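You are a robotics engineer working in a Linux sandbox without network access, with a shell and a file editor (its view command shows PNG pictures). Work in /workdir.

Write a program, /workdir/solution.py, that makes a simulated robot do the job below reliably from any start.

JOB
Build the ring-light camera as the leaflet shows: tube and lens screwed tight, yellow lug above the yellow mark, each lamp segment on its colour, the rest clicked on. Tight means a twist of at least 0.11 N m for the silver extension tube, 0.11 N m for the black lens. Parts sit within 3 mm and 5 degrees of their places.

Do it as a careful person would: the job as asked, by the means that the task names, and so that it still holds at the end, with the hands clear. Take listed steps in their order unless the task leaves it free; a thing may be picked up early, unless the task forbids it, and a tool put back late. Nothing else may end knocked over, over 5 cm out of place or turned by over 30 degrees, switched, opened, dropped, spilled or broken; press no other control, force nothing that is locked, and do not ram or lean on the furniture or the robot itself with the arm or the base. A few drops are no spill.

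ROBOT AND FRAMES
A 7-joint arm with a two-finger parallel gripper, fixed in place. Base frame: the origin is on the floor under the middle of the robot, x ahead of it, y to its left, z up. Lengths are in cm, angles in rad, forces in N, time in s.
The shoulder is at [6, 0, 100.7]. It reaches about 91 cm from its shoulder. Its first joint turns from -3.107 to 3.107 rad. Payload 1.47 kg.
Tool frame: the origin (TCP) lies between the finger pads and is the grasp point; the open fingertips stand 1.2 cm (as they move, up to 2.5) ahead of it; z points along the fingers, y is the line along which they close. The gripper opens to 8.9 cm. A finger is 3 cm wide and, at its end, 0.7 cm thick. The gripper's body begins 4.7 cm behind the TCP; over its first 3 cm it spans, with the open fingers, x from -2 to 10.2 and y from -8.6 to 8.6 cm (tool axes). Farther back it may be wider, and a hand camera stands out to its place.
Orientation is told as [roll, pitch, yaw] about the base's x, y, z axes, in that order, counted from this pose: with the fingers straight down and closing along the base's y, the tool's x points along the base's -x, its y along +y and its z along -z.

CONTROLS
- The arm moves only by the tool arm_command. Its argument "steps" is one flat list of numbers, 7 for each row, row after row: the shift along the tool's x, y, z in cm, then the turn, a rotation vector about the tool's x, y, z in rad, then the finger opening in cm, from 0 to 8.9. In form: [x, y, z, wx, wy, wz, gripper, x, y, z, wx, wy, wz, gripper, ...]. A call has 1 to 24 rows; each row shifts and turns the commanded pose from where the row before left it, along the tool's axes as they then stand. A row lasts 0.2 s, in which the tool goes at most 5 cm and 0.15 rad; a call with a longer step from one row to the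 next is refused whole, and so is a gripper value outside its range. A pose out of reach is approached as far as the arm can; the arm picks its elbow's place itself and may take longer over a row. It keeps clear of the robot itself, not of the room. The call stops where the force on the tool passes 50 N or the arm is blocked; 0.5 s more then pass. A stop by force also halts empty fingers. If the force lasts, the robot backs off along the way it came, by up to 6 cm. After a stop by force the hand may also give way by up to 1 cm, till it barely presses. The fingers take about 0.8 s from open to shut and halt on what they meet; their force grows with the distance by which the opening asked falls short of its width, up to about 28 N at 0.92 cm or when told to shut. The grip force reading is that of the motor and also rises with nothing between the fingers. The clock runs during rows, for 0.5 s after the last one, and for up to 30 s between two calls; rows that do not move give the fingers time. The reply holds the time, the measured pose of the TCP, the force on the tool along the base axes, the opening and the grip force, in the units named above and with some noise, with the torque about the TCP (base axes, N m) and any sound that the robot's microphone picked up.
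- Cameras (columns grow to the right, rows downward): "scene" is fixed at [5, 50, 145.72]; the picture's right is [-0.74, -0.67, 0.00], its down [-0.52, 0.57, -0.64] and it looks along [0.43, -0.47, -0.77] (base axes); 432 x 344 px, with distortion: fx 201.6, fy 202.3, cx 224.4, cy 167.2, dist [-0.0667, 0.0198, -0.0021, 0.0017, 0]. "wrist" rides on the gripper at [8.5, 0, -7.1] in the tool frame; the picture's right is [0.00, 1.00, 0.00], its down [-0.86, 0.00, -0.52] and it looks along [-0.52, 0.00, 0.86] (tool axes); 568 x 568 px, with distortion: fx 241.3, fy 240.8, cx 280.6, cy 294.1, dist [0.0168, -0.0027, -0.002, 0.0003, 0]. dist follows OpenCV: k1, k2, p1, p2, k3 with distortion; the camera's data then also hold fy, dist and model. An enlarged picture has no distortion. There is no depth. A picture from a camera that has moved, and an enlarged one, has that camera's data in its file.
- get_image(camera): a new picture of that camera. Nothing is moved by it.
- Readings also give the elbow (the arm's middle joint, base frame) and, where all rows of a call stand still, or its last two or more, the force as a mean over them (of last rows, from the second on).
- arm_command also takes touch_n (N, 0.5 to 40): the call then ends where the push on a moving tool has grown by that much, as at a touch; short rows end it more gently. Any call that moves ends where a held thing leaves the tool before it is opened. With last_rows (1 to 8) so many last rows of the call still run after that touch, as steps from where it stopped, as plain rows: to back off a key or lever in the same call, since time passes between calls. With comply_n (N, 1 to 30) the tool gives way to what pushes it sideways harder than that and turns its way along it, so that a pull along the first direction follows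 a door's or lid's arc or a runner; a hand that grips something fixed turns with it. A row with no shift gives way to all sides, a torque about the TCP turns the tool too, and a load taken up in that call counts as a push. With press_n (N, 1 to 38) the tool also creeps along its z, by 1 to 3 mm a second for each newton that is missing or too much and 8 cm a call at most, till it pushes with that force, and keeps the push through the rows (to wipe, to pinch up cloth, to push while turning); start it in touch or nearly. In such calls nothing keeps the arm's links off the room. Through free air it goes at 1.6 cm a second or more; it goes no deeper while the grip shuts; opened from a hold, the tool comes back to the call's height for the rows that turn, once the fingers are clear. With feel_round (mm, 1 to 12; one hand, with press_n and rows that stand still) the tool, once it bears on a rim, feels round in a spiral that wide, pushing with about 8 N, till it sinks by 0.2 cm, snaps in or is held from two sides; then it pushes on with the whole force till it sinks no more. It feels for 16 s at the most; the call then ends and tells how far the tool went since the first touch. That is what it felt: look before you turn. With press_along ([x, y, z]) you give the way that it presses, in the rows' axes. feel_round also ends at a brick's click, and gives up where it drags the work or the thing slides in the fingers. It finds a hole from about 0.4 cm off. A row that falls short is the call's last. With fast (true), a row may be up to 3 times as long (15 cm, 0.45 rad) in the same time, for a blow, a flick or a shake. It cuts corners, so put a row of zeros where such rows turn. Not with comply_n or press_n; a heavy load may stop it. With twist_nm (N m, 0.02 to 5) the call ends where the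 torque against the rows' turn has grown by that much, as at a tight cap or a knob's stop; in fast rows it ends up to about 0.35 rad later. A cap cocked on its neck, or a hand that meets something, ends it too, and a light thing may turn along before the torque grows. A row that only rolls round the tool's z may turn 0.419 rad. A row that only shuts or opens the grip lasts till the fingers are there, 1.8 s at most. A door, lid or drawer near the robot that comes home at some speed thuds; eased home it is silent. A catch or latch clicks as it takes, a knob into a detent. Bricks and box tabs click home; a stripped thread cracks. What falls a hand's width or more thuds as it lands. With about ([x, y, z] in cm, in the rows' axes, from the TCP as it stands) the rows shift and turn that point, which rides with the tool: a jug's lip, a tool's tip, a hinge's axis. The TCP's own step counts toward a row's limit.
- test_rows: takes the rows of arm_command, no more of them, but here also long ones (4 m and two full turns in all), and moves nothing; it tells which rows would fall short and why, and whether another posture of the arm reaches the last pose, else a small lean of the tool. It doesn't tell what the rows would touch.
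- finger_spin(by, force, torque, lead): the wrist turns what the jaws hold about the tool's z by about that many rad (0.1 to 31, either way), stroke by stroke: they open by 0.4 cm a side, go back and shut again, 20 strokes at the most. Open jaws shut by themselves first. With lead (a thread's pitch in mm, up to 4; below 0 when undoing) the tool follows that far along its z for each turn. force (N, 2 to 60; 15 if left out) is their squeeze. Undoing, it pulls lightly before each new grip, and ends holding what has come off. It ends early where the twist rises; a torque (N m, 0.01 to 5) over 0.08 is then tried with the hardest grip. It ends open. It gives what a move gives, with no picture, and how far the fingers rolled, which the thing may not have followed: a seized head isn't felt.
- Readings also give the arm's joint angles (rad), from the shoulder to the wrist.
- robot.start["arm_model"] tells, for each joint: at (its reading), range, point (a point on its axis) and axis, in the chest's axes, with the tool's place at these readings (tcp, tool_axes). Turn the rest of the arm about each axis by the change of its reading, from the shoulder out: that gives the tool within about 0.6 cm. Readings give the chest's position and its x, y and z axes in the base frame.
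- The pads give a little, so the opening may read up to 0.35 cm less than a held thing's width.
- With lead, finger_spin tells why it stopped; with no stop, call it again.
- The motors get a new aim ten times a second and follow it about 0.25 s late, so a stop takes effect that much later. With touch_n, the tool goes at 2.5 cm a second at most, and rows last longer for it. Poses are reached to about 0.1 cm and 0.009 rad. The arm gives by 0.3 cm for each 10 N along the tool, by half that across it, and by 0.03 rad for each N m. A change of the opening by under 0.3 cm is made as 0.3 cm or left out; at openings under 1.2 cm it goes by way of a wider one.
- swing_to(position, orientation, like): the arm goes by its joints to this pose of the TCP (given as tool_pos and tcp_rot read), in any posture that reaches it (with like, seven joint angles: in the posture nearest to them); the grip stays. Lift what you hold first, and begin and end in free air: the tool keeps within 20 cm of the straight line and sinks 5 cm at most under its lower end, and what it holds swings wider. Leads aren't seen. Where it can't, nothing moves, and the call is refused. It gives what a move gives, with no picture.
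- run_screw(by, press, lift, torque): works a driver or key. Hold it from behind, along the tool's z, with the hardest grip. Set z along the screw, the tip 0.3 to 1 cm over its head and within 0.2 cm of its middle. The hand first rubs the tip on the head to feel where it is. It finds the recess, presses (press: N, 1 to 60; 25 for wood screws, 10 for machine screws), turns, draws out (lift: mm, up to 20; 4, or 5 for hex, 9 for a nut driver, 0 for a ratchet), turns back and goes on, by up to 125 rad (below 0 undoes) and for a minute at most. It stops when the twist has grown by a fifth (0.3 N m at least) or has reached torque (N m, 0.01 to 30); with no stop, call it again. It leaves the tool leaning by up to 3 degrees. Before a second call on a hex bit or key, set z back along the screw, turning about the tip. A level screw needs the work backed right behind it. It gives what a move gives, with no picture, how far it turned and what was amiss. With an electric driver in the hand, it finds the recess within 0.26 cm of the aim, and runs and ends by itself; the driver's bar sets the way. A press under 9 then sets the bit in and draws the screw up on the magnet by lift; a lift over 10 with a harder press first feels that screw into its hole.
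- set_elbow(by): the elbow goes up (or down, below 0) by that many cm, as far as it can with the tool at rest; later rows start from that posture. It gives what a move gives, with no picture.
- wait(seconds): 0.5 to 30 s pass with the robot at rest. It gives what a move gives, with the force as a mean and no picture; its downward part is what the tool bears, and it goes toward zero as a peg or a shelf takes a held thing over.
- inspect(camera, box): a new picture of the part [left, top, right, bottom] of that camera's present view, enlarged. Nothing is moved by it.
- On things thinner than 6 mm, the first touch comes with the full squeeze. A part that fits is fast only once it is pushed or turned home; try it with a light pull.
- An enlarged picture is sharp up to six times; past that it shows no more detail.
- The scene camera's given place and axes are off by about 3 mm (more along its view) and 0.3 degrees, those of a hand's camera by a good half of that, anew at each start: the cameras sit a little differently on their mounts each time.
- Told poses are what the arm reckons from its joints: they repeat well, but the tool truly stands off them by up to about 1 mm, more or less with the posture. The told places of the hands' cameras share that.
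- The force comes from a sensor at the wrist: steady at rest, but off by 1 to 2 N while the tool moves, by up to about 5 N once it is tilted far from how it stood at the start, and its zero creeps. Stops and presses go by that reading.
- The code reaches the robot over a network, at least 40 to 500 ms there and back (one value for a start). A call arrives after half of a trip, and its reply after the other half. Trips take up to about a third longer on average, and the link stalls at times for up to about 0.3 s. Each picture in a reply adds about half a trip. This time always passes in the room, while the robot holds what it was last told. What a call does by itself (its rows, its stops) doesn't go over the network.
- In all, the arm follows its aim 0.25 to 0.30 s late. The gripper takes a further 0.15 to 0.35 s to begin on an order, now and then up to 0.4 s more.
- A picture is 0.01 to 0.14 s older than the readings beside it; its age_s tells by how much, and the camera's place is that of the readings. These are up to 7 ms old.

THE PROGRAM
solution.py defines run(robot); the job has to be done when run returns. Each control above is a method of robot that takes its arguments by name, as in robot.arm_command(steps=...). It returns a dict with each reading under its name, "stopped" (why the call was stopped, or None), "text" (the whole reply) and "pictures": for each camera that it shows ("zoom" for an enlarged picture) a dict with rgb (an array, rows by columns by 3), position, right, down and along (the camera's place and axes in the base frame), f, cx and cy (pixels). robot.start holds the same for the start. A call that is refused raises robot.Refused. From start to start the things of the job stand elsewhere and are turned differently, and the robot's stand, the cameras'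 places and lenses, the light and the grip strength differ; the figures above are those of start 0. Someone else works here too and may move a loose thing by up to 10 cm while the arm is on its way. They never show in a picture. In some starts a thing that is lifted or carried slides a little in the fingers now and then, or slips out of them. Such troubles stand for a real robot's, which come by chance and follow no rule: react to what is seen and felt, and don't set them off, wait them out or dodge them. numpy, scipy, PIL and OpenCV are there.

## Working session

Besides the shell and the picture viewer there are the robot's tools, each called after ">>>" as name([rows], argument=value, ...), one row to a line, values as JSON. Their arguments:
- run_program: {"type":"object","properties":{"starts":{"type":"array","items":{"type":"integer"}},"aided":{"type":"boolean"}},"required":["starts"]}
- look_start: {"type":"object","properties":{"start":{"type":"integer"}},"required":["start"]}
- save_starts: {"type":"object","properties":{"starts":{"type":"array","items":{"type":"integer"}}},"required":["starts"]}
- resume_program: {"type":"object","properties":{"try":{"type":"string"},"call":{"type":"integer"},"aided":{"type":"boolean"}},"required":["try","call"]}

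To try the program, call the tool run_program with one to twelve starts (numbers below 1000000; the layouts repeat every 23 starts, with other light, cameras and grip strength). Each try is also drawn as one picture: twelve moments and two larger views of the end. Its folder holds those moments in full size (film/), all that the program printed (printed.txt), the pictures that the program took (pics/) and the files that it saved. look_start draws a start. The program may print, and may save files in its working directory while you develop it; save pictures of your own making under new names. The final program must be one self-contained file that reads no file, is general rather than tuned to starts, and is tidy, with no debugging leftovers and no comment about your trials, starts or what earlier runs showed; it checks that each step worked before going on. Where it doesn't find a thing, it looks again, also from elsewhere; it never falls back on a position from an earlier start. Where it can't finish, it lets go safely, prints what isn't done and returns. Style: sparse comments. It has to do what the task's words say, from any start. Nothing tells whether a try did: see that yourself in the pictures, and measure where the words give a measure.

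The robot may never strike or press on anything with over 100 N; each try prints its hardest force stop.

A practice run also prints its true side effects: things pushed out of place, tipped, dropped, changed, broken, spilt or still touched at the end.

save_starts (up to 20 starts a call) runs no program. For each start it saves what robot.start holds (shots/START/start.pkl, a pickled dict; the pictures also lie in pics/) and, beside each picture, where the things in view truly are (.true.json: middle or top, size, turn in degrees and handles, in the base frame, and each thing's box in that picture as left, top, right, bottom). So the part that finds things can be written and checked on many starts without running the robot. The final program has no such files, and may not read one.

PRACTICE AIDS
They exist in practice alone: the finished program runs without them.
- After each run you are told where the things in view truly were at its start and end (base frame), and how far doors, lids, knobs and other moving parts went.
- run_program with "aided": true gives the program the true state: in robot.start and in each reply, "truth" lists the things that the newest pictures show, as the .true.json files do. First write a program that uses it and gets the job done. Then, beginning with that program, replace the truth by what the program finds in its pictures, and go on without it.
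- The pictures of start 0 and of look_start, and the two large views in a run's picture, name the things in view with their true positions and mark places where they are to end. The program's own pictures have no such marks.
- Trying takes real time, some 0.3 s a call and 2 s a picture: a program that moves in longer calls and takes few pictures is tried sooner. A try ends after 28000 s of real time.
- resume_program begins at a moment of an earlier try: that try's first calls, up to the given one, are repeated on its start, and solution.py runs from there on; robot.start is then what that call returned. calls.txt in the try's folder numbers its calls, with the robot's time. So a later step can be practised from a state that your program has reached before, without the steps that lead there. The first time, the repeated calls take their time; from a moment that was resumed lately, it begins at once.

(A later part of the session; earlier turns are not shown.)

```bash
cd /workdir && cat src/f_space.py src/g_worker.py
```

```text
# ---------------------------------------------------------------- keeping clear

BENCH = (45, 10), 75
CEILING, CLUTTER_HEIGHT = 109.0, 27.0
WORK_REACH = 65.0
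LEANS = np.radians([0, 12, 22, 31, 39])
FOREARM_HULL, WRIST_HULL = Shape([Ring(0, 4.8, -28, 0)]), Shape([Ring(0, 4.8, -8, 8)])


def arm_hull(angles, opening):
    joints = joint_frames(angles)
    return [(hand_shape(round(opening, 1)), joints[-1]), (FOREARM_HULL, joints[4]),
            (WRIST_HULL, nudged(joints[4], (0, 0, 0, PI / 2, 0, 0)))]


def gaps_to(hull, bodies, far=3.0):
    """How near the hull comes to each of the bodies."""
    gaps = np.full(len(bodies) + 1, far)
    if bodies:
        points = np.vstack([carry(pose, shape.skin) for shape, pose in bodies])
        owner = np.repeat(np.arange(len(bodies)), [len(shape.skin) for shape, _ in bodies])
        for shape, pose in hull:
            local = carry(inverse(pose), points)
            near = ((local > shape.low - far) & (local < shape.high + far)).all(1)
            if near.any():
                np.minimum.at(gaps, owner[near], shape.gap(local[near]))
    return gaps


def signed_distance(mask):
    inside, outside = (cv2.distanceTransform(side.astype(np.uint8), cv2.DIST_L2, 5) for side in (mask, ~mask))
    return np.clip(inside - outside, -200, 200) * CELL


def grip_pose(pose, grip, lean):
    """The tool's pose with the middle of the pads' contact on the grip's place."""
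    axes = tool_axes(grip.heading, lean)
    pad = np.array([(x, 0, fingertip(grip.width) - z) for x in np.linspace(-1.5, 1.5, 11)
                    for z in np.linspace(0, 3, 16)]) @ axes.T
    lift = grip.low - pad[:, 2].min()
    middle = pad[pad[:, 2] + lift <= grip.high].mean(0)
    return pose @ frame((grip.x - middle[0], grip.y - middle[1], lift), axes)


def wide_open(grip):
    return min(grip.width + 1.5, 8.9)


Plan = namedtuple("Plan", "cost grip hold")


class Space:
    """What stands on the bench, and the grips, places and paths that keep clear of it."""

    def __init__(self, kit):
        self.kit, self.grid = kit, ground_grid(*BENCH, TABLE)
        self.mat = np.ones(self.grid.shape[:2], bool)
        self.clutter = signed_distance(~self.mat)

    def covered(self, bodies, margin):
        return np.min([shape.plan_gap(carry(inverse(pose), self.grid)) for shape, pose in bodies], 0) < margin

    def lookup(self, chart, points):
        cells = (points[..., :2] - self.grid[0, 0, :2]) / CELL
        return sample(chart.astype(np.float32, copy=False), np.clip(cells, 0, len(chart) - 1))

    def chart(self, overhead):
        """Whatever lies behind the mat's near edge and is neither mat nor a part counts as clutter."""
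        mat = (np.max(overhead.layers("mat", 0), 0) > 0.5).astype(np.uint8)
        mat = cv2.morphologyEx(mat, cv2.MORPH_OPEN, np.ones((3, 3))) | self.covered(self.kit.bodies(), 1.2)
        self.mat = cv2.morphologyEx(mat, cv2.MORPH_CLOSE, np.ones((11, 11))) > 0
        behind = [self.lookup(self.mat, SHOULDER + share * (self.grid - SHOULDER)) for share in np.linspace(0.2, 1, 20)]
        self.clutter = signed_distance(~self.mat & (np.max(behind, 0) > 0.5))

    def clutter_gap(self, hull):
        """Clutter is taken to be tall and to lean back a little."""
        points = np.vstack([carry(pose, shape.skin[::3]) for shape, pose in hull])
        height = points[:, 2] - TABLE
        return np.maximum(0.25 * height - self.lookup(self.clutter, points), height - CLUTTER_HEIGHT).min()

    def strain(self, tool, opening, *without):
        """How awkward a pose of the tool is; infinite where it can't be taken."""
        angles, spare = posture(tool)[0], posture(shifted(tool, 2 * UP))[1]
        if spare < LEAST_SPARE or abs(angles[6]) > ROLL_LIMIT:
            return np.inf
        hull = arm_hull(angles, opening)
        gaps = gaps_to(hull, self.kit.bodies(*without))
        if gaps.min() < 0.05:
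            return np.inf
        crowding = (np.maximum(2 - np.r_[gaps, self.clutter_gap(hull)], 0) ** 2).sum()
        return crowding + 1.5 / spare + 0.04 * angles[6] ** 2 + 3 * (PI - tilt_of(tool))

    def easiest(self, part, goals, hold, opening):
        """Of several poses for a held part, the one that strains least, and that strain."""
        costs = [self.strain(goal @ inverse(hold), opening, part) for goal in goals]
        return int(np.argmin(costs)), min(costs)

    def plan(self, part, pose, grips, leans, goals=()):
        """The best way to grip a part that lies at this pose, and to bring it to one of the goals."""
        tools = [(grip, grip_pose(pose, grip, lean)) for grip in grips for lean in leans]
        plans = [Plan(self.strain(tool, wide_open(grip), part), grip, inverse(tool) @ pose) for grip, tool in tools]
        best = Plan(np.inf, None, None)
        for cost, grip, hold in sorted(plans, key=lambda plan: plan.cost):
            if goals and cost < best.cost:
                cost += self.easiest(part, goals, hold, grip.width + 0.9)[1]
            if cost < best.cost:
                best = Plan(cost, grip, hold)
        return best

    def free_spots(self, part, reserved=()):
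        """Poses on the bare mat within easy reach, the roomiest and nearest first."""
        room = signed_distance(self.mat & ~self.covered([*self.kit.bodies(part), *reserved], 0))
        places = self.grid[::5, ::5].reshape(-1, 3)
        places = places[(np.abs(reach_to(places) - 50) < 21) & (self.lookup(room, places) > 2)]
        trip = length(places - part.pose[:3, 3]) + length(places - self.kit.base.pose[:3, 3])
        spots = []
        for yaw in yaw_of(part.pose) + np.radians(np.arange(-120, 121, 30)):
            outline = places[:, None] + carry(flat(0, 0, 0, yaw), part.shape.skin[::2])
            gap = self.lookup(room, outline).min(1)
            cost = 0.04 * trip + 0.15 * np.maximum(reach_to(places) - 62, 0) - np.minimum(gap, 3)
            spots += [(cost[i], *places[i], yaw) for i in np.flatnonzero(gap > 0.8)]
        return (flat(*spot[1:]) for spot in sorted(spots))

    def slide_inward(self, part):
        """The poses along which to slide a part into reach, and the loose parts that are in the way."""
        room, options = signed_distance(self.mat), []
        others = [other for other in self.kit.on_bench() if other is not part and other.pose is not None]
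        for angle in bearing(part.pose[:3, 3]) + np.radians(np.arange(-60, 61, 10)):
            way = -np.arange(0.5, 25, 0.5)[:, None] * level(angle)
            near = np.flatnonzero(reach_to(part.pose[:3, 3] + way) < WORK_REACH - 1.3)
            if len(near):
                poses = [shifted(part.pose, shift) for shift in way[:near[0] + 1]]
                gaps = gaps_to([(part.shape, pose) for pose in poses], [(other.shape, other.pose) for other in others])
                blockers = [other for other, gap in zip(others, gaps) if gap < 1.0]
                edge = self.lookup(room, carry(poses[-1], part.shape.skin)).min()
                cost = 0.3 * len(poses) + 4 * len(blockers) + ((3 - np.clip([*gaps, edge], 1, 3)) ** 2).sum()
                options.append((cost + 99 * (self.kit.holder in blockers or edge < 0.5), poses, blockers))
        return min(options, key=lambda option: option[0])[1:]

    def passable(self, stops, opening, cargo):
        bodies = self.kit.bodies(cargo)
        postures = [posture(stop)[0] for stop in stops]
        for first, last in zip(postures, postures[1:]):
            for angles in np.linspace(first, last, 2 + int(np.abs(last - first) @ [30, 20, 0, 20, 8, 8, 5])):
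                hull = arm_hull(angles, opening)
                if cargo:
                    hull.append((cargo.shape, hull[0][1] @ cargo.place))
                lowest = min(carry(pose, shape.skin)[:, 2].min() for shape, pose in hull) - TABLE
                if min(lowest, gaps_to(hull, bodies).min(), self.clutter_gap(hull)) < 1.8:
                    return False
        return True

    def route(self, start, goal, opening, cargo):
        """Poses to swing through, as low as the things on the way allow."""
        for height in [*np.arange(min(start[2, 3], goal[2, 3]), CEILING, 1.5), CEILING]:
            first, last = (within_reach(shifted(end, max(height - end[2, 3], 0) * UP)) for end in (start, goal))
            middle = joint_frames((posture(first)[0] + posture(last)[0]) / 2)[-1]
            inward = -np.clip(reach_to(middle[:3, 3]) - 35, 0, 12) * level(bearing(middle[:3, 3]))
            short = abs(bearing(first[:3, 3]) - bearing(last[:3, 3])) < 1.1
            for stops in ([first, last] if short else [first, middle, last], [first, shifted(middle, inward), last]):
                if self.passable(stops, opening, cargo):
                    return stops
        return stops


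# ---------------------------------------------------------------- looking for parts and moving them

# Bearing (degrees), distance and lean (degrees) of the hand.
SURVEYS = ([(-32, 49, 25), (3, 49, 25), (38, 49, 25), (73, 49, 25)],
           [(90, 56, 28), (55, 56, 28), (20, 56, 28), (-15, 56, 28), (-50, 56, 28), (-25, 38, 8), (20, 38, 8), (65, 38, 8)])
OPEN = 8.9


class Worker:
    def __init__(self, robot):
        self.arm, self.kit = Arm(robot), Kit()
        self.eye, self.space = Eye(self.arm), Space(self.kit)

    @property
    def cargo(self):
        return next((part for part in self.kit.parts if part.support is self.arm), None)

    def travel(self, goal):
        arm, goal = self.arm, within_reach(goal)
        first, *stops = self.space.route(arm.pose, goal, max(arm.opening, arm.grip), self.cargo)
        if arm.glide(first) or any(arm.swing(stop) for stop in stops) or arm.glide(goal):
            raise Setback("the arm was stopped on its way")

    def vantage(self, point):
        """A pose with the camera nearly straight over the point."""
        for lean in np.radians([15, 25, 35, 45]):
            axes = tool_axes(bearing(point), lean)
            ray = tool_axes(bearing(point), lean - 0.21)[:, 2]
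            eye = point + ray * (TABLE + 30 - point[2]) / ray[2]
            tool = frame(eye - axes @ self.eye.mounted.pose[:3, 3], axes)
            if posture(tool)[1] > 5:
                break
        return tool

    def look_at(self, part, margin=1.0):
        shape = part.shape
        return self.eye.look(self.kit.bodies(part), carry(part.pose, 0.6 * shape.height * UP),
                             np.hypot(shape.radius, 0.4 * shape.height) + margin)

    def survey(self, stops):
        views = []
        for heading, distance, lean in stops:
            heading = np.radians(heading)
            self.travel(frame(SHOULDER + distance * level(heading) + 6 * UP, tool_axes(heading, np.radians(lean))))
            views.append(self.eye.look([(self.cargo.shape, self.cargo.pose)] if self.cargo else []))
        overhead, loose = Overhead(views, *BENCH), self.kit.on_bench()
        for part in loose:
            pose, score = overhead.search(part.rest)
            if part.pose is None or (part is not self.kit.holder and score > 0.35):
                part.put(pose)
            overhead.rule_out(part.shape, part.pose)
        self.space.chart(overhead)

    def glance(self, point):
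        """Look down on a place and update the parts round it; returns those that were recognised."""
        self.travel(self.vantage(point))
        view = self.eye.look()
        hand, overhead, seen = view.blockers, Overhead([view], point, 24), []
        near = [part for part in self.kit.on_bench() if length(part.pose[:3, 3] - point) < 22]
        for part in self.kit.on_bench():
            if part in near:
                pose, score = overhead.search(part.rest)
                if part is self.kit.holder:
                    pose = part.pose
                view.blockers = hand + self.kit.bodies(part)
                pose, share = refine([view], part.shape, pose, [0.5, 0.5, 0, 0, 0, min(part.rest.period, 0.2)], 0.5)
                if score + share > 1.15:
                    part.put(pose)
                    seen.append(part)
            overhead.rule_out(part.shape, part.pose)
        return seen

    def find(self, part):
        for stops in (*SURVEYS, None):
            if part in self.glance(part.pose[:3, 3]):
                return
            if stops:
                self.survey(stops)
        raise Lost(f"the {part.name} is nowhere to be seen")

    def calibrate(self):
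        """Look at the base from four sides to learn how the camera really sits on the hand."""
        base, views = self.kit.base, []
        self.find(base)
        for turn in np.linspace(2.3, -2.3, 4):
            self.travel(frame(base.pose[:3, 3] + 14 * UP, tool_axes(bearing(base.pose[:3, 3]) + turn)))
            views.append(self.look_at(base))
        error, pose, share = mount_error(views, base.shape, base.pose)
        if share < 0.72:
            raise Setback("the views of the base disagree")
        self.eye.error = self.eye.error @ error
        base.put(pose)

    def measure(self, part, least):
        """Refine the pose of a part that lies level."""
        pose, share = hunt([self.look_at(part)], part.shape, part.pose,
                           [0.3, 0.3, 0.05, 0, 0, min(part.rest.period, 0.05)], part.pose, 8)
        if share < least or abs(pose[2, 3] - part.pose[2, 3]) > 0.4:
            raise Setback(f"the {part.name} is not where it was")
        part.put(pose, part.support)

    def measure_hold(self, part):
        """A held part can slide and swivel between the pads."""
        pads = self.arm.pose @ frame((0, 0, 1.8))
        slack = [0.3, 0.1, 0.3, 0.01, 0.08, min(part.rest.period, 0.02)]
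        pose, share = hunt([self.look_at(part, 1.3)], part.shape, part.pose, slack, pads)
        if share < 0.3:
            raise Setback("it sits askew in the fingers")
        part.put(pose, self.arm)

    def grasp(self, part, plan):
        arm, clear = self.arm, part.shape.height - plan.grip.low + 0.7
        self.travel(shifted(part.pose @ inverse(plan.hold), (clear + 3) * UP))
        arm.fingers(wide_open(plan.grip))
        self.measure(part, 0.3)
        tool = part.pose @ inverse(plan.hold)
        arm.glide(shifted(tool, clear * UP), touch_n=6)
        self.close_on(tool, plan.grip.width)
        part.put(part.pose, arm)
        arm.least_opening = arm.opening - 0.7

    def close_on(self, tool, width):
        arm = self.arm
        if arm.glide(tool, pace=0.4, touch_n=5) and length(arm.way_to(tool)[:3]) > 0.2:
            raise Setback("the fingers met something")
        arm.trim(tool)
        arm.fingers(0)
        if not -0.95 < arm.opening - width < 0.25:
            raise Setback("the fingers missed it")

    def release(self, part, support=None):
        arm = self.arm
        part.put(part.pose, support)
        arm.least_opening = 0.0
        arm.fingers(min(arm.opening + 1.25, OPEN))

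    def withdraw(self, part):
        tips = carry(self.arm.pose, [(x, 0, 2.5) for x in (-1.5, 1.5)])[:, 2].min()
        self.arm.rise(2.0, pace=0.7)
        self.arm.glide(within_reach(shifted(self.arm.pose, (part.pose[2, 3] + part.shape.height - tips) * UP)))

    def set_down(self, part, spot):
        arm = self.arm
        self.travel(shifted(spot, 3 * UP) @ inverse(part.place))
        self.measure_hold(part)
        arm.glide(shifted(spot, 0.8 * UP) @ inverse(part.place), touch_n=5)
        arm.rise(-1.2, pace=0.15, touch_n=2.5)
        self.release(part)
        part.put(spot)
        self.withdraw(part)

    def set_aside(self, part, goals=(), reserved=()):
        """Move a part, with any grip that reaches it, to where the hand gets at it from straight above."""
        plan = self.space.plan(part, part.pose, part.rest.grips, LEANS)
        if plan.grip is None:
            raise Lost(f"the hand can't get at the {part.name}")
        grips, options = [grip for grip in part.rest.grips if grip.fits], []
        for spot in self.space.free_spots(part, reserved):
            cost = self.space.strain(spot @ inverse(plan.hold), wide_open(plan.grip), part)
            if cost < np.inf:
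                cost += self.space.plan(part, spot, grips, [0], goals).cost
            if cost < np.inf:
                options.append((cost + 0.03 * len(options), spot))
            if len(options) > 40:
                break
        if not options:
            raise Lost(f"there is no room to put down the {part.name}")
        self.grasp(part, plan)
        self.arm.rise(2.5, pace=0.7)
        self.set_down(part, min(options, key=lambda option: option[0])[1])

    def draw_base_near(self):
        """Screwing and fitting need the hand upright, which it can only be so far out."""
        arm, base = self.arm, self.kit.base
        for _ in range(6):
            if reach_to(base.pose[:3, 3]) < WORK_REACH:
                return
            poses, blockers = self.space.slide_inward(base)
            for part in blockers:
                self.find(part)
                self.set_aside(part, reserved=[(base.shape, pose) for pose in poses[::-3]])
            if not blockers:
                plan = self.space.plan(base, base.pose, base.rest.grips, LEANS, poses[-1:])
                if plan.grip is None:
                    raise Lost("the base is out of reach")
                self.grasp(base, plan)
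                arm.step(np.r_[poses[-1][:2, 3] - base.pose[:2, 3], 0, 0, 0, 0], pace=0.4, rest=2)
                arm.bear(0, arm.pose[:3, 3])
                self.release(base)
                base.put(poses[-1])
                self.withdraw(base)
            self.find(base)
        raise Lost("the base is out of reach")
```

```bash
cd /workdir && cat src/h_job.py; cat dev/debug.py; cat dev/x2.py; cat dev/lg.sh; cat dev/ov.py; cat dev/pic.py
```

```text
# ---------------------------------------------------------------- the job

SEATED, TIGHT, ENOUGH = 5.5, 17.5, 14.0

# A part, its seat on the support, how it is fastened, how far over the seat its foot meets the rim and comes to rest,
# and the opening with which the fingertips bear on its top.
Step = namedtuple("Step", "part support seat fastening rim rest push")


class Builder(Worker):
    def __init__(self, robot):
        super().__init__(robot)
        self.fitted, self.pockets, self.dropped, self.pops_mended = [], {}, None, 0

    def steps(self):
        kit, base = self.kit, self.kit.base
        yield Step(kit.camera, base, flat(0, 0, 1.8), "click", 0.8, 0.15, 2.3)
        yield Step(kit.tube, base, flat(0, 0, 5.8), "screw", 0.45, 0.42, None)
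        yield Step(kit.lens, base, flat(0, 0, 7.8), "screw", 0.45, 0.42, None)
        yield Step(kit.filter, base, flat(0, 0, 11.8), "click", 0.6, 0.15, 3.4)
        for pillar, x in zip(kit.pillars, sorted((-POST_X, POST_X), key=lambda x: -reach_to(carry(base.pose, (x, 0, 0))))):
            yield Step(pillar, base, flat(x, 0, 1.7), "click", 1.1, 0.15, 0.0)
        yield Step(kit.housing, base, flat(0, 0, 12.6), None, 1.5, 0.3, None)
        self.persist("reading the housing's colours", self.read_pockets)
        for colour, angle in self.pockets.items():
            seat = flat(0, 0, 0.4, angle) @ flat(-ARC_X, 0, 0)
            yield Step(kit.segments[colour], kit.housing, seat, None, 0.7, 0.25, None)
        yield Step(kit.diffuser, kit.housing, flat(0, 0, 0.4), "click", 1.1, 0.3, 7.0)

    def read_pockets(self):
        housing, colours = self.kit.housing, list(self.kit.segments)
        self.travel(self.vantage(housing.pose[:3, 3]))
        view = self.eye.look()
        patches = [carry(housing.pose, arc(4.3, 0.4, 0, a - 0.3, a + 0.3)[:, :3]) for a in POCKETS]
        shares = [{colour: sample(view.paints[colour], view.project(patch)).mean() for colour in colours}
                  for patch in patches]
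        order = max(permutations(colours), key=lambda order: sum(map(dict.get, shares, order)))
        if sorted(map(dict.get, shares, order))[1] < 0.3:
            raise Setback("they don't show")
        self.pockets = dict(zip(order, POCKETS))

    def seats(self, step, lift=0.0):
        turns = np.arange(0, 2 * PI - 0.01, step.part.rest.period or PI / 6)
        return [step.support.pose @ step.seat @ flat(0, 0, lift, turn) for turn in turns]

    def fetch(self, step):
        part = step.part
        grips = [grip for grip in part.rest.grips if grip.fits]
        for _ in range(3):
            self.find(part.footing)
            goals = self.seats(step, step.rest + 0.1)
            plan = self.space.plan(part, part.pose, grips, LEANS if part in self.kit.pillars else [0], goals)
            if plan.grip:
                self.grasp(part, plan)
                self.arm.rise(2.5, pace=0.7)
                return
            self.set_aside(part, goals)
        raise Lost(f"no grip suits the {part.name}")

    def offer(self, step):
        """Lower the held part until it rests in its seat, looking again whenever it stops short."""
        arm, part = self.arm, step.part
        for attempt in range(5):
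            index, _ = self.space.easiest(part, self.seats(step, step.rest + 0.1), part.place, arm.opening + 1.25)
            hover = within_reach(self.seats(step, step.rim + 2.0)[index] @ inverse(part.place))
            if length(arm.way_to(hover)) > 0.3:
                self.travel(hover)
            self.measure(step.support, 0.55)
            self.measure_hold(part)
            seat = self.seats(step)[index]
            above = shifted(seat, (step.rim + 0.35) * UP + 0.1 * (attempt > 1) * level(2.5 * attempt))
            arm.glide(above @ inverse(part.place), touch_n=5)
            arm.trim(above @ inverse(part.place), part.place[:3, 3], 0.025, 12)
            arm.tare()
            if self.sink(part, seat[2, 3] + step.rest):
                return
            arm.rise(step.rim + 1.0, pace=0.5)
        raise Setback("it doesn't go into its seat")

    def sink(self, part, height):
        arm = self.arm
        for force in (4, 7, 0):
            if arm.load[2] < 2.5:
                arm.rise(height - part.pose[2, 3] - 0.5, pace=0.12, touch_n=2.5)
            if part.pose[2, 3] < height + 0.15:
                return part.pose[2, 3] > height - 0.45
            arm.bear(force, part.pose[:3, 3])
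        return False

    def lacks_click(self, step):
        return self.arm.snaps - self.arm.pops < sum(each.fastening == "click" for each in [*self.fitted, step])

    def press(self, step, point, forces):
        for force in forces:
            if self.lacks_click(step):
                self.arm.bear(force, point)
        self.arm.bear(0, point)

    def push_top(self, step, pushed, turn):
        """Press on a part's top with the fingertips."""
        arm, part = self.arm, pushed.part
        top = carry(self.seats(pushed)[0], part.shape.height * UP)
        axes = [tool_axes(yaw_of(arm.pose) + yaw, lean) for yaw in np.arange(12) * PI / 6 for lean in LEANS[:3]]
        tools = [frame(top - fingertip(pushed.push) * each[:, 2], each) for each in axes]
        tool = min(tools, key=lambda tool: self.space.strain(shifted(tool, 0.3 * UP), pushed.push, part)
                   + 0.5 * abs(abs(posture(tool)[0][6] - arm.angles[6]) - turn))
        if length(arm.way_to(tool) * [1, 1, 0, 1, 1, 1]) > 0.5:
            self.travel(shifted(tool, 2.5 * UP))
        arm.fingers(pushed.push)
        arm.glide(shifted(tool, UP))
        arm.tare()
        arm.rise(-1.4, pace=0.15, touch_n=2.5)
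        self.press(step, top, (8, 15, 21, 26, 30, 34))
        arm.rise(2.2)

    def push_sides(self, step, part):
        """Press a part down by its sides, from a slant if need be, past what is screwed on it."""
        plan = self.space.plan(part, part.pose, part.rest.grips, np.radians([0, 44, 50, 56]))
        if plan.grip is None:
            raise Lost(f"the {part.name} has come loose and the hand can't get at it")
        tool = part.pose @ inverse(plan.hold)
        self.travel(shifted(tool, 11 * UP))
        self.arm.fingers(wide_open(plan.grip))
        self.arm.tare()
        self.close_on(tool, plan.grip.width)
        self.arm.rise(0.3, pace=0.1, touch_n=6)
        self.arm.rise(-0.6, pace=0.1, touch_n=3)
        self.press(step, part.pose[:3, 3], (8, 15, 21, 25, 25))
        self.arm.fingers(wide_open(plan.grip))
        self.arm.rise(11, pace=1)

    def secure(self, step):
        """Press until each click fit has been heard to snap, and again where one has popped."""
        for turn in (0, 0, 1):
            if self.lacks_click(step) and step.fastening == "click":
                self.push_top(step, step, turn)
            for earlier in reversed(self.fitted):
                if self.lacks_click(step) and self.arm.pops > self.pops_mended:
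                    if earlier.part in self.kit.pillars:
                        self.push_top(step, earlier, turn)
                    elif earlier.part is self.kit.camera and len(self.fitted) < 4:
                        self.push_sides(step, earlier.part)
        if self.lacks_click(step):
            raise (Setback if self.arm.pops > self.pops_mended else Misfit)("no click was heard")
        self.pops_mended = self.arm.pops

    def screw(self, step):
        """Turn it down in strokes with a light grip that gives way to side forces, then tighten it."""
        arm, grip = self.arm, step.part.rest.grips[0]
        tcp = carry(self.seats(step)[0], (grip.low + fingertip(grip.width) + 0.3) * UP)
        if length(arm.pose[:3, 3] - tcp) > 1.5:
            self.travel(frame(tcp + 5 * UP, tool_axes(bearing(tcp))))
            arm.fingers(wide_open(grip))
            arm.rise(-5, pace=0.4, touch_n=5)
        for _ in range(7):
            arm.roll(tcp, -2.6 - arm.angles[6])
            arm.tare()
            arm.fingers(grip.width + 0.1)
            arm.fingers(grip.width - 0.4)
            if abs(arm.opening - grip.width) > 0.25:
                raise Misfit("it is not on its thread")
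            while arm.angles[6] < 2.0 and arm.load[5] < SEATED:
                tcp += 0.025 * (arm.load[:3] - UP)
                arm.roll(tcp, 0.4)
            twist = self.tighten() if arm.load[5] >= SEATED else 0.0
            arm.fingers(grip.width + 1.0)
            if twist - arm.load[5] > ENOUGH:
                print(f"{step.part.name}: tightened to {(twist - arm.load[5]) / 100:.2f} N m")
                return self.withdraw(step.part)
        raise Misfit("the thread doesn't take")

    def tighten(self):
        arm = self.arm
        arm.fingers(0)
        for _ in range(12):
            if arm.load[5] < TIGHT:
                arm.rows([(0, 0, 0, 0, 0, 0.03), STILL, STILL])
        twist = arm.load[5]
        arm.bear(0, arm.pose[:3, 3])
        return twist

    def sight(self, step):
        """Where the part lies near its seat, how far off that is, and how much of its outline says so."""
        part = step.part
        seat = min(self.seats(step), key=lambda seat: abs(wrap(yaw_of(seat) - yaw_of(part.pose))))
        part.put(seat, step.support)
        slack = [0.2, 0.2, 0.2, 0.03, 0.03, min(part.rest.period, 0.03)]
        pose, share = hunt([self.look_at(part)], part.shape, seat, slack, seat)
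        return pose, inverse(seat) @ pose, share

    def check(self, step):
        for turn in (1.2, -1.2, None):
            pose, off, share = self.sight(step)
            if share > 0.45 and length(off[:3, 3]) < 0.28 and length(rotvec(off[:3, :3])) < 0.07:
                return
            if turn:
                top = carry(step.part.pose, step.part.shape.height * UP)
                self.travel(frame(top + 6 * UP, tool_axes(bearing(top) + turn)))
                self.measure(step.support, 0.5)
        step.part.put(pose, step.support)
        raise (Setback if step.fastening else Misfit)("it doesn't sit in its place")

    def place(self, step):
        part = step.part
        if self.dropped is part:
            fallen = part.pose
            self.travel(self.vantage(self.seats(step)[0][:3, 3]))
            pose, off, share = self.sight(step)
            self.dropped = None
            if share > 0.6 and length(off[:2, 3]) < 0.2 and off[2, 3] < step.rest + 0.15 and tilt_of(off) < 0.04:
                return
            part.put(*((pose, step.support) if share > 0.6 else (fallen,)))
        if self.cargo is not part:
            self.fetch(step)
        self.offer(step)
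        if part in self.kit.pillars:
            self.press(step, part.pose[:3, 3], (8, 15, 21, 25))
        self.release(part, step.support)
        if step.fastening != "screw":
            self.withdraw(part)

    def fit(self, step, done):
        try:
            for stage in [self.place, *[self.screw] * (step.fastening == "screw"), self.secure, self.check][len(done):]:
                done.append(stage(step))
        except Misfit:
            done.clear()
            raise
        self.fitted.append(step)

    def recover(self):
        arm, part = self.arm, self.cargo
        if part and not arm.least_opening:
            part.put(flat(*part.pose[:2, 3], TABLE, yaw_of(part.pose)))
            self.dropped = part
        if not self.cargo:
            arm.fingers(min(arm.opening + 1.25, OPEN))
        arm.glide(within_reach(shifted(arm.pose, 4 * UP)), pace=0.7)

    def persist(self, what, action, *arguments):
        for _ in range(5):
            try:
                return action(*arguments)
            except (Setback, self.arm.robot.Refused) as setback:
                print(f"{what}: {setback}")
                self.recover()
        raise Lost(f"{what} failed again and again")

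    def build(self):
        self.arm.rise(SHOULDER[2] + 6 - self.arm.pose[2, 3])
        self.persist("looking round", self.survey, SURVEYS[0])
        self.persist("checking the camera", self.calibrate)
        self.persist("drawing the base near", self.draw_base_near)
        for step in self.steps():
            self.persist(f"fitting the {step.part.name}", self.fit, step, [])
            print(f"{step.part.name}: fitted")

    def stand_clear(self):
        self.recover()
        heading = bearing(self.arm.pose[:3, 3])
        self.travel(frame(SHOULDER + 38 * level(heading) + 6 * UP, tool_axes(heading, 0.3)))


def run(robot):
    builder = Builder(robot)
    try:
        builder.build()
        print("The ring-light camera is built.")
    except Lost as reason:
        print(f"Not finished: {reason}.")
    builder.stand_clear()


# ---- development logging
import pickle, sys, time, traceback
np.set_printoptions(precision=2, suppress=True, linewidth=200)
_F = open('log.txt', 'w'); _S = dict(n=0, t=0, pic=0, looks=[], fits=[]); _print = print
def _log(*a): _print(f"{_S['n']:4d} {_S['t']:6.1f}", *a, file=_F, flush=True)
def print(*a):
    _log('PRINT', *a)
    if 'fitted' not in a[0] and 'tightened' not in a[0]: _print(_S['n'], *a)
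_read = Arm.read
def _r(self, reply):
    st = [f.name for f in traceback.extract_stack()[:-1] if f.name not in ('rows', 'step', 'persist', 'build', 'run', '<genexpr>', '_w')][-3:]
    _S['n'] += reply is not self.robot.start; _S['t'] = reply['t']
    try: return _read(self, reply)
    finally:
        _log('  ', '.'.join(st), self.pose[:3, 3], 'W', self.load.round(0).astype(int), 'op', self.opening, 'q7 %.2f' % self.angles[6],
             ('HEARD ' + str(reply['heard'])) if reply.get('heard') else '', ('STOP ' + reply['stopped'][:110]) if reply['stopped'] else '')
Arm.read = _r
_look = Eye.look
def _l(self, *a, **k):
    v = _look(self, *a, **k); _S['n'] += 1; _S['pic'] += 1; v.no = _S['n']
    _S['looks'].append(dict(n=v.no, pose=v.pose, f=v.f, middle=v.middle, tool=self.arm.pose, opening=self.arm.opening,
                            bodies=[(_name(s), p) for s, p in v.blockers[1:]]))
    return v
Eye.look = _l
def _name(shape): return [k for k, s in globals().items() if s is shape][0]
_hunt = hunt
def hunt(views, shape, pose, slack, pivot, *a, **k):
    t = time.process_time(); p, q = _hunt(views, shape, pose, slack, pivot, *a, **k); d = inverse(pivot) @ p @ inverse(pose) @ pivot
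    who = traceback.extract_stack()[-2].name
    _log('FIT', who, _name(shape), p[:3, 3], '%.1f' % np.degrees(yaw_of(p)), 'd', d[:3, 3], np.degrees(rotvec(d[:3, :3])).round(1), 'q %.2f' % q, '%.1fs' % (time.process_time() - t))
    _S['fits'].append(dict(n=views[0].no, who=who, shape=_name(shape), start=pose, pose=p, q=q, slack=slack, pivot=pivot))
    return p, q
def _wrap(cls, name, show):
    f = getattr(cls, name)
    def _w(self, *a, **k):
        r = f(self, *a, **k); _log('##', name, show(self, r, *a)); return r
    setattr(cls, name, _w)
def _at(p): return f'{p.name}@{p.pose[0, 3]:.1f},{p.pose[1, 3]:.1f},{np.degrees(yaw_of(p.pose)):.0f}'
_wrap(Worker, 'survey', lambda s, r, *a: [_at(p) for p in s.kit.on_bench()])
_wrap(Worker, 'glance', lambda s, r, *a: [_at(p) for p in r])
_wrap(Worker, 'calibrate', lambda s, r: (s.eye.error[:3, 3], 1e3 * rotvec(s.eye.error[:3, :3])))
_wrap(Builder, 'sink', lambda s, r, part, h: f'{part.name} {r} over rest {part.pose[2, 3] - h:.2f}')
_run = run
def run(robot):
    try: _run(robot)
    finally:
        pickle.dump(_S, open('log.pkl', 'wb')); _print('calls', _S['n'], 't', _S['t'])
_persist = Builder.persist
_recover = Builder.recover
def _rc(self):
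    _S['rec'] = _S.get('rec', 0) + 1
    if _S['rec'] == 5: raise Lost('dev limit')
    _recover(self)
Builder.recover = _rc
# usage: lg.sh run start from to [exclude-regex]
awk -v a=$3 -v b=$4 '$1>=a && $1<=b' /workdir/runs/$1_start$2/log.txt | grep -v -E "${5:-trim|travel|look}" | sed 's/  */ /g; s/\[ /[/g; s/STOP stopped in row/STOP/; s/: the force on the tool.*//; s/: the torque grew.*/ tq/; s/fit\.//' | cut -d' ' -f2,4- | cut -c1-${W:-130}
import sys,glob,pickle
from common import *
from mos import mos
class Run:
    def __init__(s,tag):
        a,b=tag.split('_');s.d=f'/workdir/runs/{a}_start{b}';s.S=pickle.load(open(s.d+'/log.pkl','rb'));s.tag=tag
        L=s.S['looks'];s.looks={l['n']:l for l in L};s.fits={}
        for f in s.S['fits']:s.fits[f['n']]=f
        s.files=dict(zip(s.looks,sorted(glob.glob(s.d+'/pics/*_zoom.png'),key=lambda f:int(f.split('/')[-1].split('_')[0]))[-len(L):]))
    def view(s,n):
        l=s.looks[n];pic=dict(rgb=cv2.imread(s.files[n])[...,::-1],f=l['f'],cx=l['middle'][0],cy=l['middle'][1])
        return View(pic,l['pose'],[(hand_shape(round(l['opening'],1),False),l['tool'])]+[(globals()[k],p) for k,p in l['bodies']])
def paint(v,items):
    im=v.rgb[...,::-1].clip(0,255).astype(np.uint8).copy()
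    for (shape,pose),c in zip(items,[(255,0,255),(0,255,255),(255,255,0)]*9):
        for u in v.project(carry(pose,v.edges_of(shape,pose)[:,:3])):cv2.circle(im,tuple(int(x*16) for x in u),18,c,-1,cv2.LINE_AA,4)
    return im
if __name__=='__main__':
    ims=[]
    for t in sys.argv[3:]:
        r,n=t.split(':');R=Run(r);f=R.fits.get(int(n));ims.append(paint(R.view(int(n)),[(globals()[f['shape']],f['pose'])] if f else []))
    mos(ims,'/tmp/a.png',int(sys.argv[1]),int(sys.argv[2]))
# usage: pic.py out cols size run_start:call ...
import sys,glob,pickle
from mos import mos
def path(tag):
    r,n=tag.split(':');d=f"/workdir/runs/{r.split('_')[0]}_start{r.split('_')[1]}"
    S=pickle.load(open(d+'/log.pkl','rb'));ns=[l['n'] for l in S['looks']]
    return sorted(glob.glob(d+'/pics/*_zoom.png'),key=lambda f:int(f.split('/')[-1].split('_')[0]))[-len(ns):][ns.index(int(n))]
if __name__=='__main__': mos([path(t) for t in sys.argv[4:]],sys.argv[1],int(sys.argv[2]),int(sys.argv[3]))
```

```bash
cd /workdir && ls runs | tail -15; for s in 61 62 66 68 70; do echo == $s; cat runs/034_start$s/printed.txt; done; ls runs/034_start61; cat dev/common.py; cat dev/mos.py; nproc
```

```text
032_start55
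033_start46
034_start60
034_start61
034_start62
034_start63
034_start64
034_start65
034_start66
034_start67
034_start68
034_start69
034_start70
034_start71
035_start68
== 61
182 fitting the lens: the fingers missed it
233 Not finished: the lens is nowhere to be seen.
calls 236 t 390.0
== 62
423 fitting the first pillar: no click was heard
467 fitting the first pillar: no click was heard
512 fitting the first pillar: no click was heard
556 fitting the first pillar: no click was heard
602 fitting the first pillar: no click was heard
602 Not finished: dev limit.
calls 606 t 1122.2
== 66
44 fitting the camera: it slipped out of the fingers
539 fitting the red lamp segment: it doesn't sit in its place
592 Not finished: the base is nowhere to be seen.
calls 595 t 849.5
== 68
373 fitting the lens: the fingers met something
381 fitting the lens: the fingers met something
389 fitting the lens: the fingers met something
397 fitting the lens: the fingers met something
405 fitting the lens: the fingers met something
405 Not finished: dev limit.
calls 409 t 619.7
== 70
173 fitting the lens: the fingers missed it
199 fitting the lens: the lens is not where it was
208 fitting the lens: the lens is not where it was
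217 fitting the lens: the lens is not where it was
226 fitting the lens: the lens is not where it was
226 Not finished: dev limit.
calls 229 t 416.1
calls.txt
film
film.png
log.pkl
log.txt
pics
printed.txt
solution.py
import glob,sys,pickle,json,os
sys.path.insert(0,'/workdir/dev')
for f in sorted(glob.glob('/workdir/src/*.py')): exec(compile(open(f).read(),f,'exec'))
from mos import mos
np.set_printoptions(precision=3,suppress=True,linewidth=200)
def told(pic):
    A=np.stack([pic['right'],pic['down'],pic['along']],1);u,_,v=np.linalg.svd(A)
    return frame(pic['position'],u@v)
def draw(view,items,k=1.5,gamma=.7):
    im=(255*(view.rgb[:,:,::-1]/255)**gamma).astype(np.uint8)
    im=cv2.resize(im,None,fx=k,fy=k,interpolation=cv2.INTER_CUBIC)
    for shape,pose in items:
        rows=view.edges_of(shape,pose)
        if not len(rows): continue
        uv,n=view.trace(rows,pose); d,_=view.nearest_edges(uv,n,1.5)
        for p,e in zip(uv,d): cv2.circle(im,tuple(int(x) for x in np.round(((p+.5)*k-.5)*8)),9,(0,255,255) if abs(e)<1.5 else (255,0,255),-1,cv2.LINE_AA,3)
    return im
import sys,cv2,numpy as np,os
def mos(files,out,cols=3,size=568,flip=False,label=True):
    ims=[]
    for f in files:
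        a=cv2.imread(f) if isinstance(f,str) else f
        if flip: a=a[::-1,::-1]
        k=size/max(a.shape[:2]); a=cv2.resize(a,None,fx=k,fy=k,interpolation=cv2.INTER_AREA if k<1 else cv2.INTER_CUBIC)
        b=np.zeros((size,size,3),np.uint8); b[:a.shape[0],:a.shape[1]]=a[:size,:size]
        if isinstance(f,str) and label: cv2.putText(b,os.path.basename(f)[:-4],(4,16),0,.5,(0,255,255),1)
        ims.append(b)
    while len(ims)%cols: ims.append(ims[0]*0)
    cv2.imwrite(out,np.vstack([np.hstack(ims[i:i+cols]) for i in range(0,len(ims),cols)]))
if __name__=='__main__':
    mos(sys.argv[5:],sys.argv[1],int(sys.argv[2]),int(sys.argv[3]),sys.argv[4]=='1')
2
```

View /workdir/start0/pics/000_scene.png

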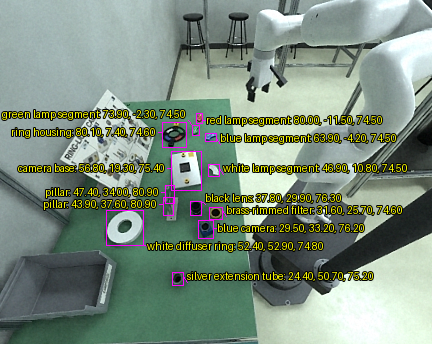

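```bash
cd /workdir && sh dev/lg.sh 034 61 160 200 | cut -c1-170; echo; sh dev/lg.sh 034 70 150 200 | cut -c1-170
```

```text
160 screw.roll.swing [40.46 22.89 83. ] W [1 3 0 4 3 1] op 3.24 q7 1.01 
161 screw.roll.swing [40.47 22.9 82.99] W [0 0 0 3 4 5] op 3.24 q7 1.41 
162 screw.roll.swing [40.46 22.94 82.99] W [0 1 0 4 -4 10] op 3.28 q7 1.80 
163 screw.tighten.fingers [40.48 22.96 83. ] W [0 1 0 6 -6 2] op 3.28 q7 1.81 
164 screw.tighten [40.48 22.95 83. ] W [0 2 0 5 2 18] op 3.28 q7 1.84 
165 screw.tighten.bear [40.49 22.95 83. ] W [0 -2 1 -10 2 6] op 3.28 q7 1.83 
166 screw.fingers [40.47 23.06 82.99] W [0 -1 0 3 1 1] op 4.28 q7 1.84 
166 PRINT extension tube: tightened to 0.17 N m
167 screw.withdraw.rise [40.42 23. 85.05] W [0 0 0 1 -3 0] op 4.28 q7 1.83 
168 screw.withdraw.glide [40.41 23. 87.14] W [0 0 0 3 -3 1] op 4.28 q7 1.82 
170 FIT sight TUBE [40.49 22.89 79.92] 69.6 d [-0.08 -0.06 0.2 ] [-0.2 0. -0. ] q 0.82 1.1s
170 PRINT extension tube: fitted
173 ## glance ['filter@18.1,48.3,0', 'blue lamp segment@27.7,40.7,-107', 'lens@18.2,36.5,-0', 'pillar holder@38.6,43.0,135']
175 fetch.grasp.fingers [18.15 36.54 84.76] W [0 0 0 2 -2 0] op 5.36 q7 0.19 
177 FIT measure LENS [18.23 36.43 74.03] -0.0 d [0.06 -0.09 0.03] [0. 0. -0.] q 0.74 0.5s
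178 fetch.grasp.glide [18.25 36.43 81.66] W [0 0 0 0 -1 0] op 5.36 q7 0.20 
179 grasp.close_on.glide [18.29 36.44 78.25] W [0 0 0 1 -5 0] op 5.36 q7 0.21 
182 grasp.close_on.fingers [18.28 36.42 78.27] W [0 0 0 -1 -2 0] op 0.0 q7 0.20 
182 PRINT fitting the lens: the fingers missed it
183 _rc.recover.fingers [18.28 36.42 78.27] W [0 0 0 1 -4 0] op 1.2 q7 0.20 
184 _rc.recover.glide [18.23 36.36 82.26] W [0 0 0 2 -4 -1] op 1.2 q7 0.19 
188 ## glance ['filter@18.1,48.3,0', 'blue lamp segment@27.7,40.6,-107', 'pillar holder@38.7,43.0,135']

150 screw.roll.swing [26.14 32.03 83.08] W [-1 -1 3 0 10 1] op 3.29 q7 0.19 
151 screw.roll.swing [26.14 32.04 83.08] W [0 0 0 0 7 1] op 3.29 q7 0.58 
152 screw.roll.swing [26.13 32.05 83.07] W [0 0 0 0 9 0] op 3.29 q7 0.98 
153 screw.roll.swing [26.15 32.1 83.07] W [0 -1 3 -6 8 0] op 3.29 q7 1.38 
154 screw.roll.swing [26.2 32.06 83.08] W [0 0 0 5 -4 4] op 3.19 q7 1.77 
155 screw.roll.swing [26.19 32.06 83.07] W [0 0 0 -2 5 6] op 3.29 q7 2.17 
156 screw.tighten.fingers [26.19 32.06 83.07] W [0 0 0 -1 5 1] op 3.29 q7 2.17 
157 screw.tighten [26.19 32.06 83.07] W [0 0 0 -5 6 19] op 3.29 q7 2.19 
158 screw.tighten.bear [26.19 32.06 83.07] W [0 0 0 -5 7 3] op 3.29 q7 2.19 
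159 screw.fingers [26.19 32.06 83.07] W [0 0 0 -7 6 -1] op 4.28 q7 2.19 
159 PRINT extension tube: tightened to 0.20 N m
160 screw.withdraw.rise [26.13 32.03 85.07] W [0 0 0 2 6 -1] op 4.28 q7 2.15 
161 screw.withdraw.glide [26.13 31.99 87.05] W [0 0 0 -1 4 -1] op 4.28 q7 2.11 
163 FIT sight TUBE [26.21 32.03 79.92] 91.7 d [-0.05 0.03 0.13] [0. 0.1 0. ] q 0.88 0.1s
163 PRINT extension tube: fitted
166 ## glance ['base@26.2,32.1,-148', 'lens@17.2,42.3,-0']
168 fetch.grasp.fingers [17.2 42.29 84.66] W [0 0 0 5 6 0] op 5.39 q7 -0.26 
170 FIT measure LENS [17.29 42.24 74.05] -0.0 d [0.05 -0.04 0.05] [0. 0. -0.] q 0.72 0.6s
171 fetch.grasp.glide [17.29 42.21 81.78] W [0 0 0 5 9 0] op 5.39 q7 -0.26 
172 grasp.close_on.glide [17.31 42.19 78.25] W [0 0 0 1 7 -1] op 5.39 q7 -0.26 
173 grasp.close_on.fingers [17.31 42.2 78.26] W [0 0 0 1 4 -1] op 0.0 q7 -0.26 
173 PRINT fitting the lens: the fingers missed it
174 _rc.recover.fingers [17.31 42.2 78.26] W [0 0 0 2 5 -1] op 1.21 q7 -0.26 
175 _rc.recover.glide [17.31 42.25 82.28] W [0 0 0 6 1 0] op 1.21 q7 -0.26 
179 ## glance ['base@26.2,32.1,-148']
192 ## survey ['base@26.2,32.1,-148', 'ring housing@83.4,7.0,165', 'diffuser@34.8,55.3,0', 'filter@36.9,17.2,0', 'white lamp segme
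195 ## glance ['diffuser@34.9,55.3,0', 'lens@14.1,49.6,-0']
197 fetch.grasp.fingers [14.2 49.56 84.66] W [0 0 0 -2 0 0] op 5.42 q7 -0.17 
199 FIT measure LENS [14.13 49.59 73.99] -0.0 d [-0.01 0.02 -0.01] [-0. -0. 0.] q 0.10 0.7s
199 PRINT fitting the lens: the lens is not where it was
200 _rc.recover.fingers [14.2 49.56 84.67] W [0 0 0 -1 1 0] op 6.63 q7 -0.17 
```

```bash
cd /workdir/dev && python pic.py /tmp/a.png 2 568 034_61:188 034_70:179 034_70:195 034_70:199; cat ../runs/034_start70/calls.txt | sed -n 168,176p | cut -c1-300
```

```text
168 305.4 s arm_command
169 306.5 s arm_command
170 306.8 s inspect
171 309.5 s arm_command
172 312.2 s arm_command
173 314.5 s arm_command
174 316.1 s arm_command
175 318.2 s arm_command
176 319.3 s arm_command
```

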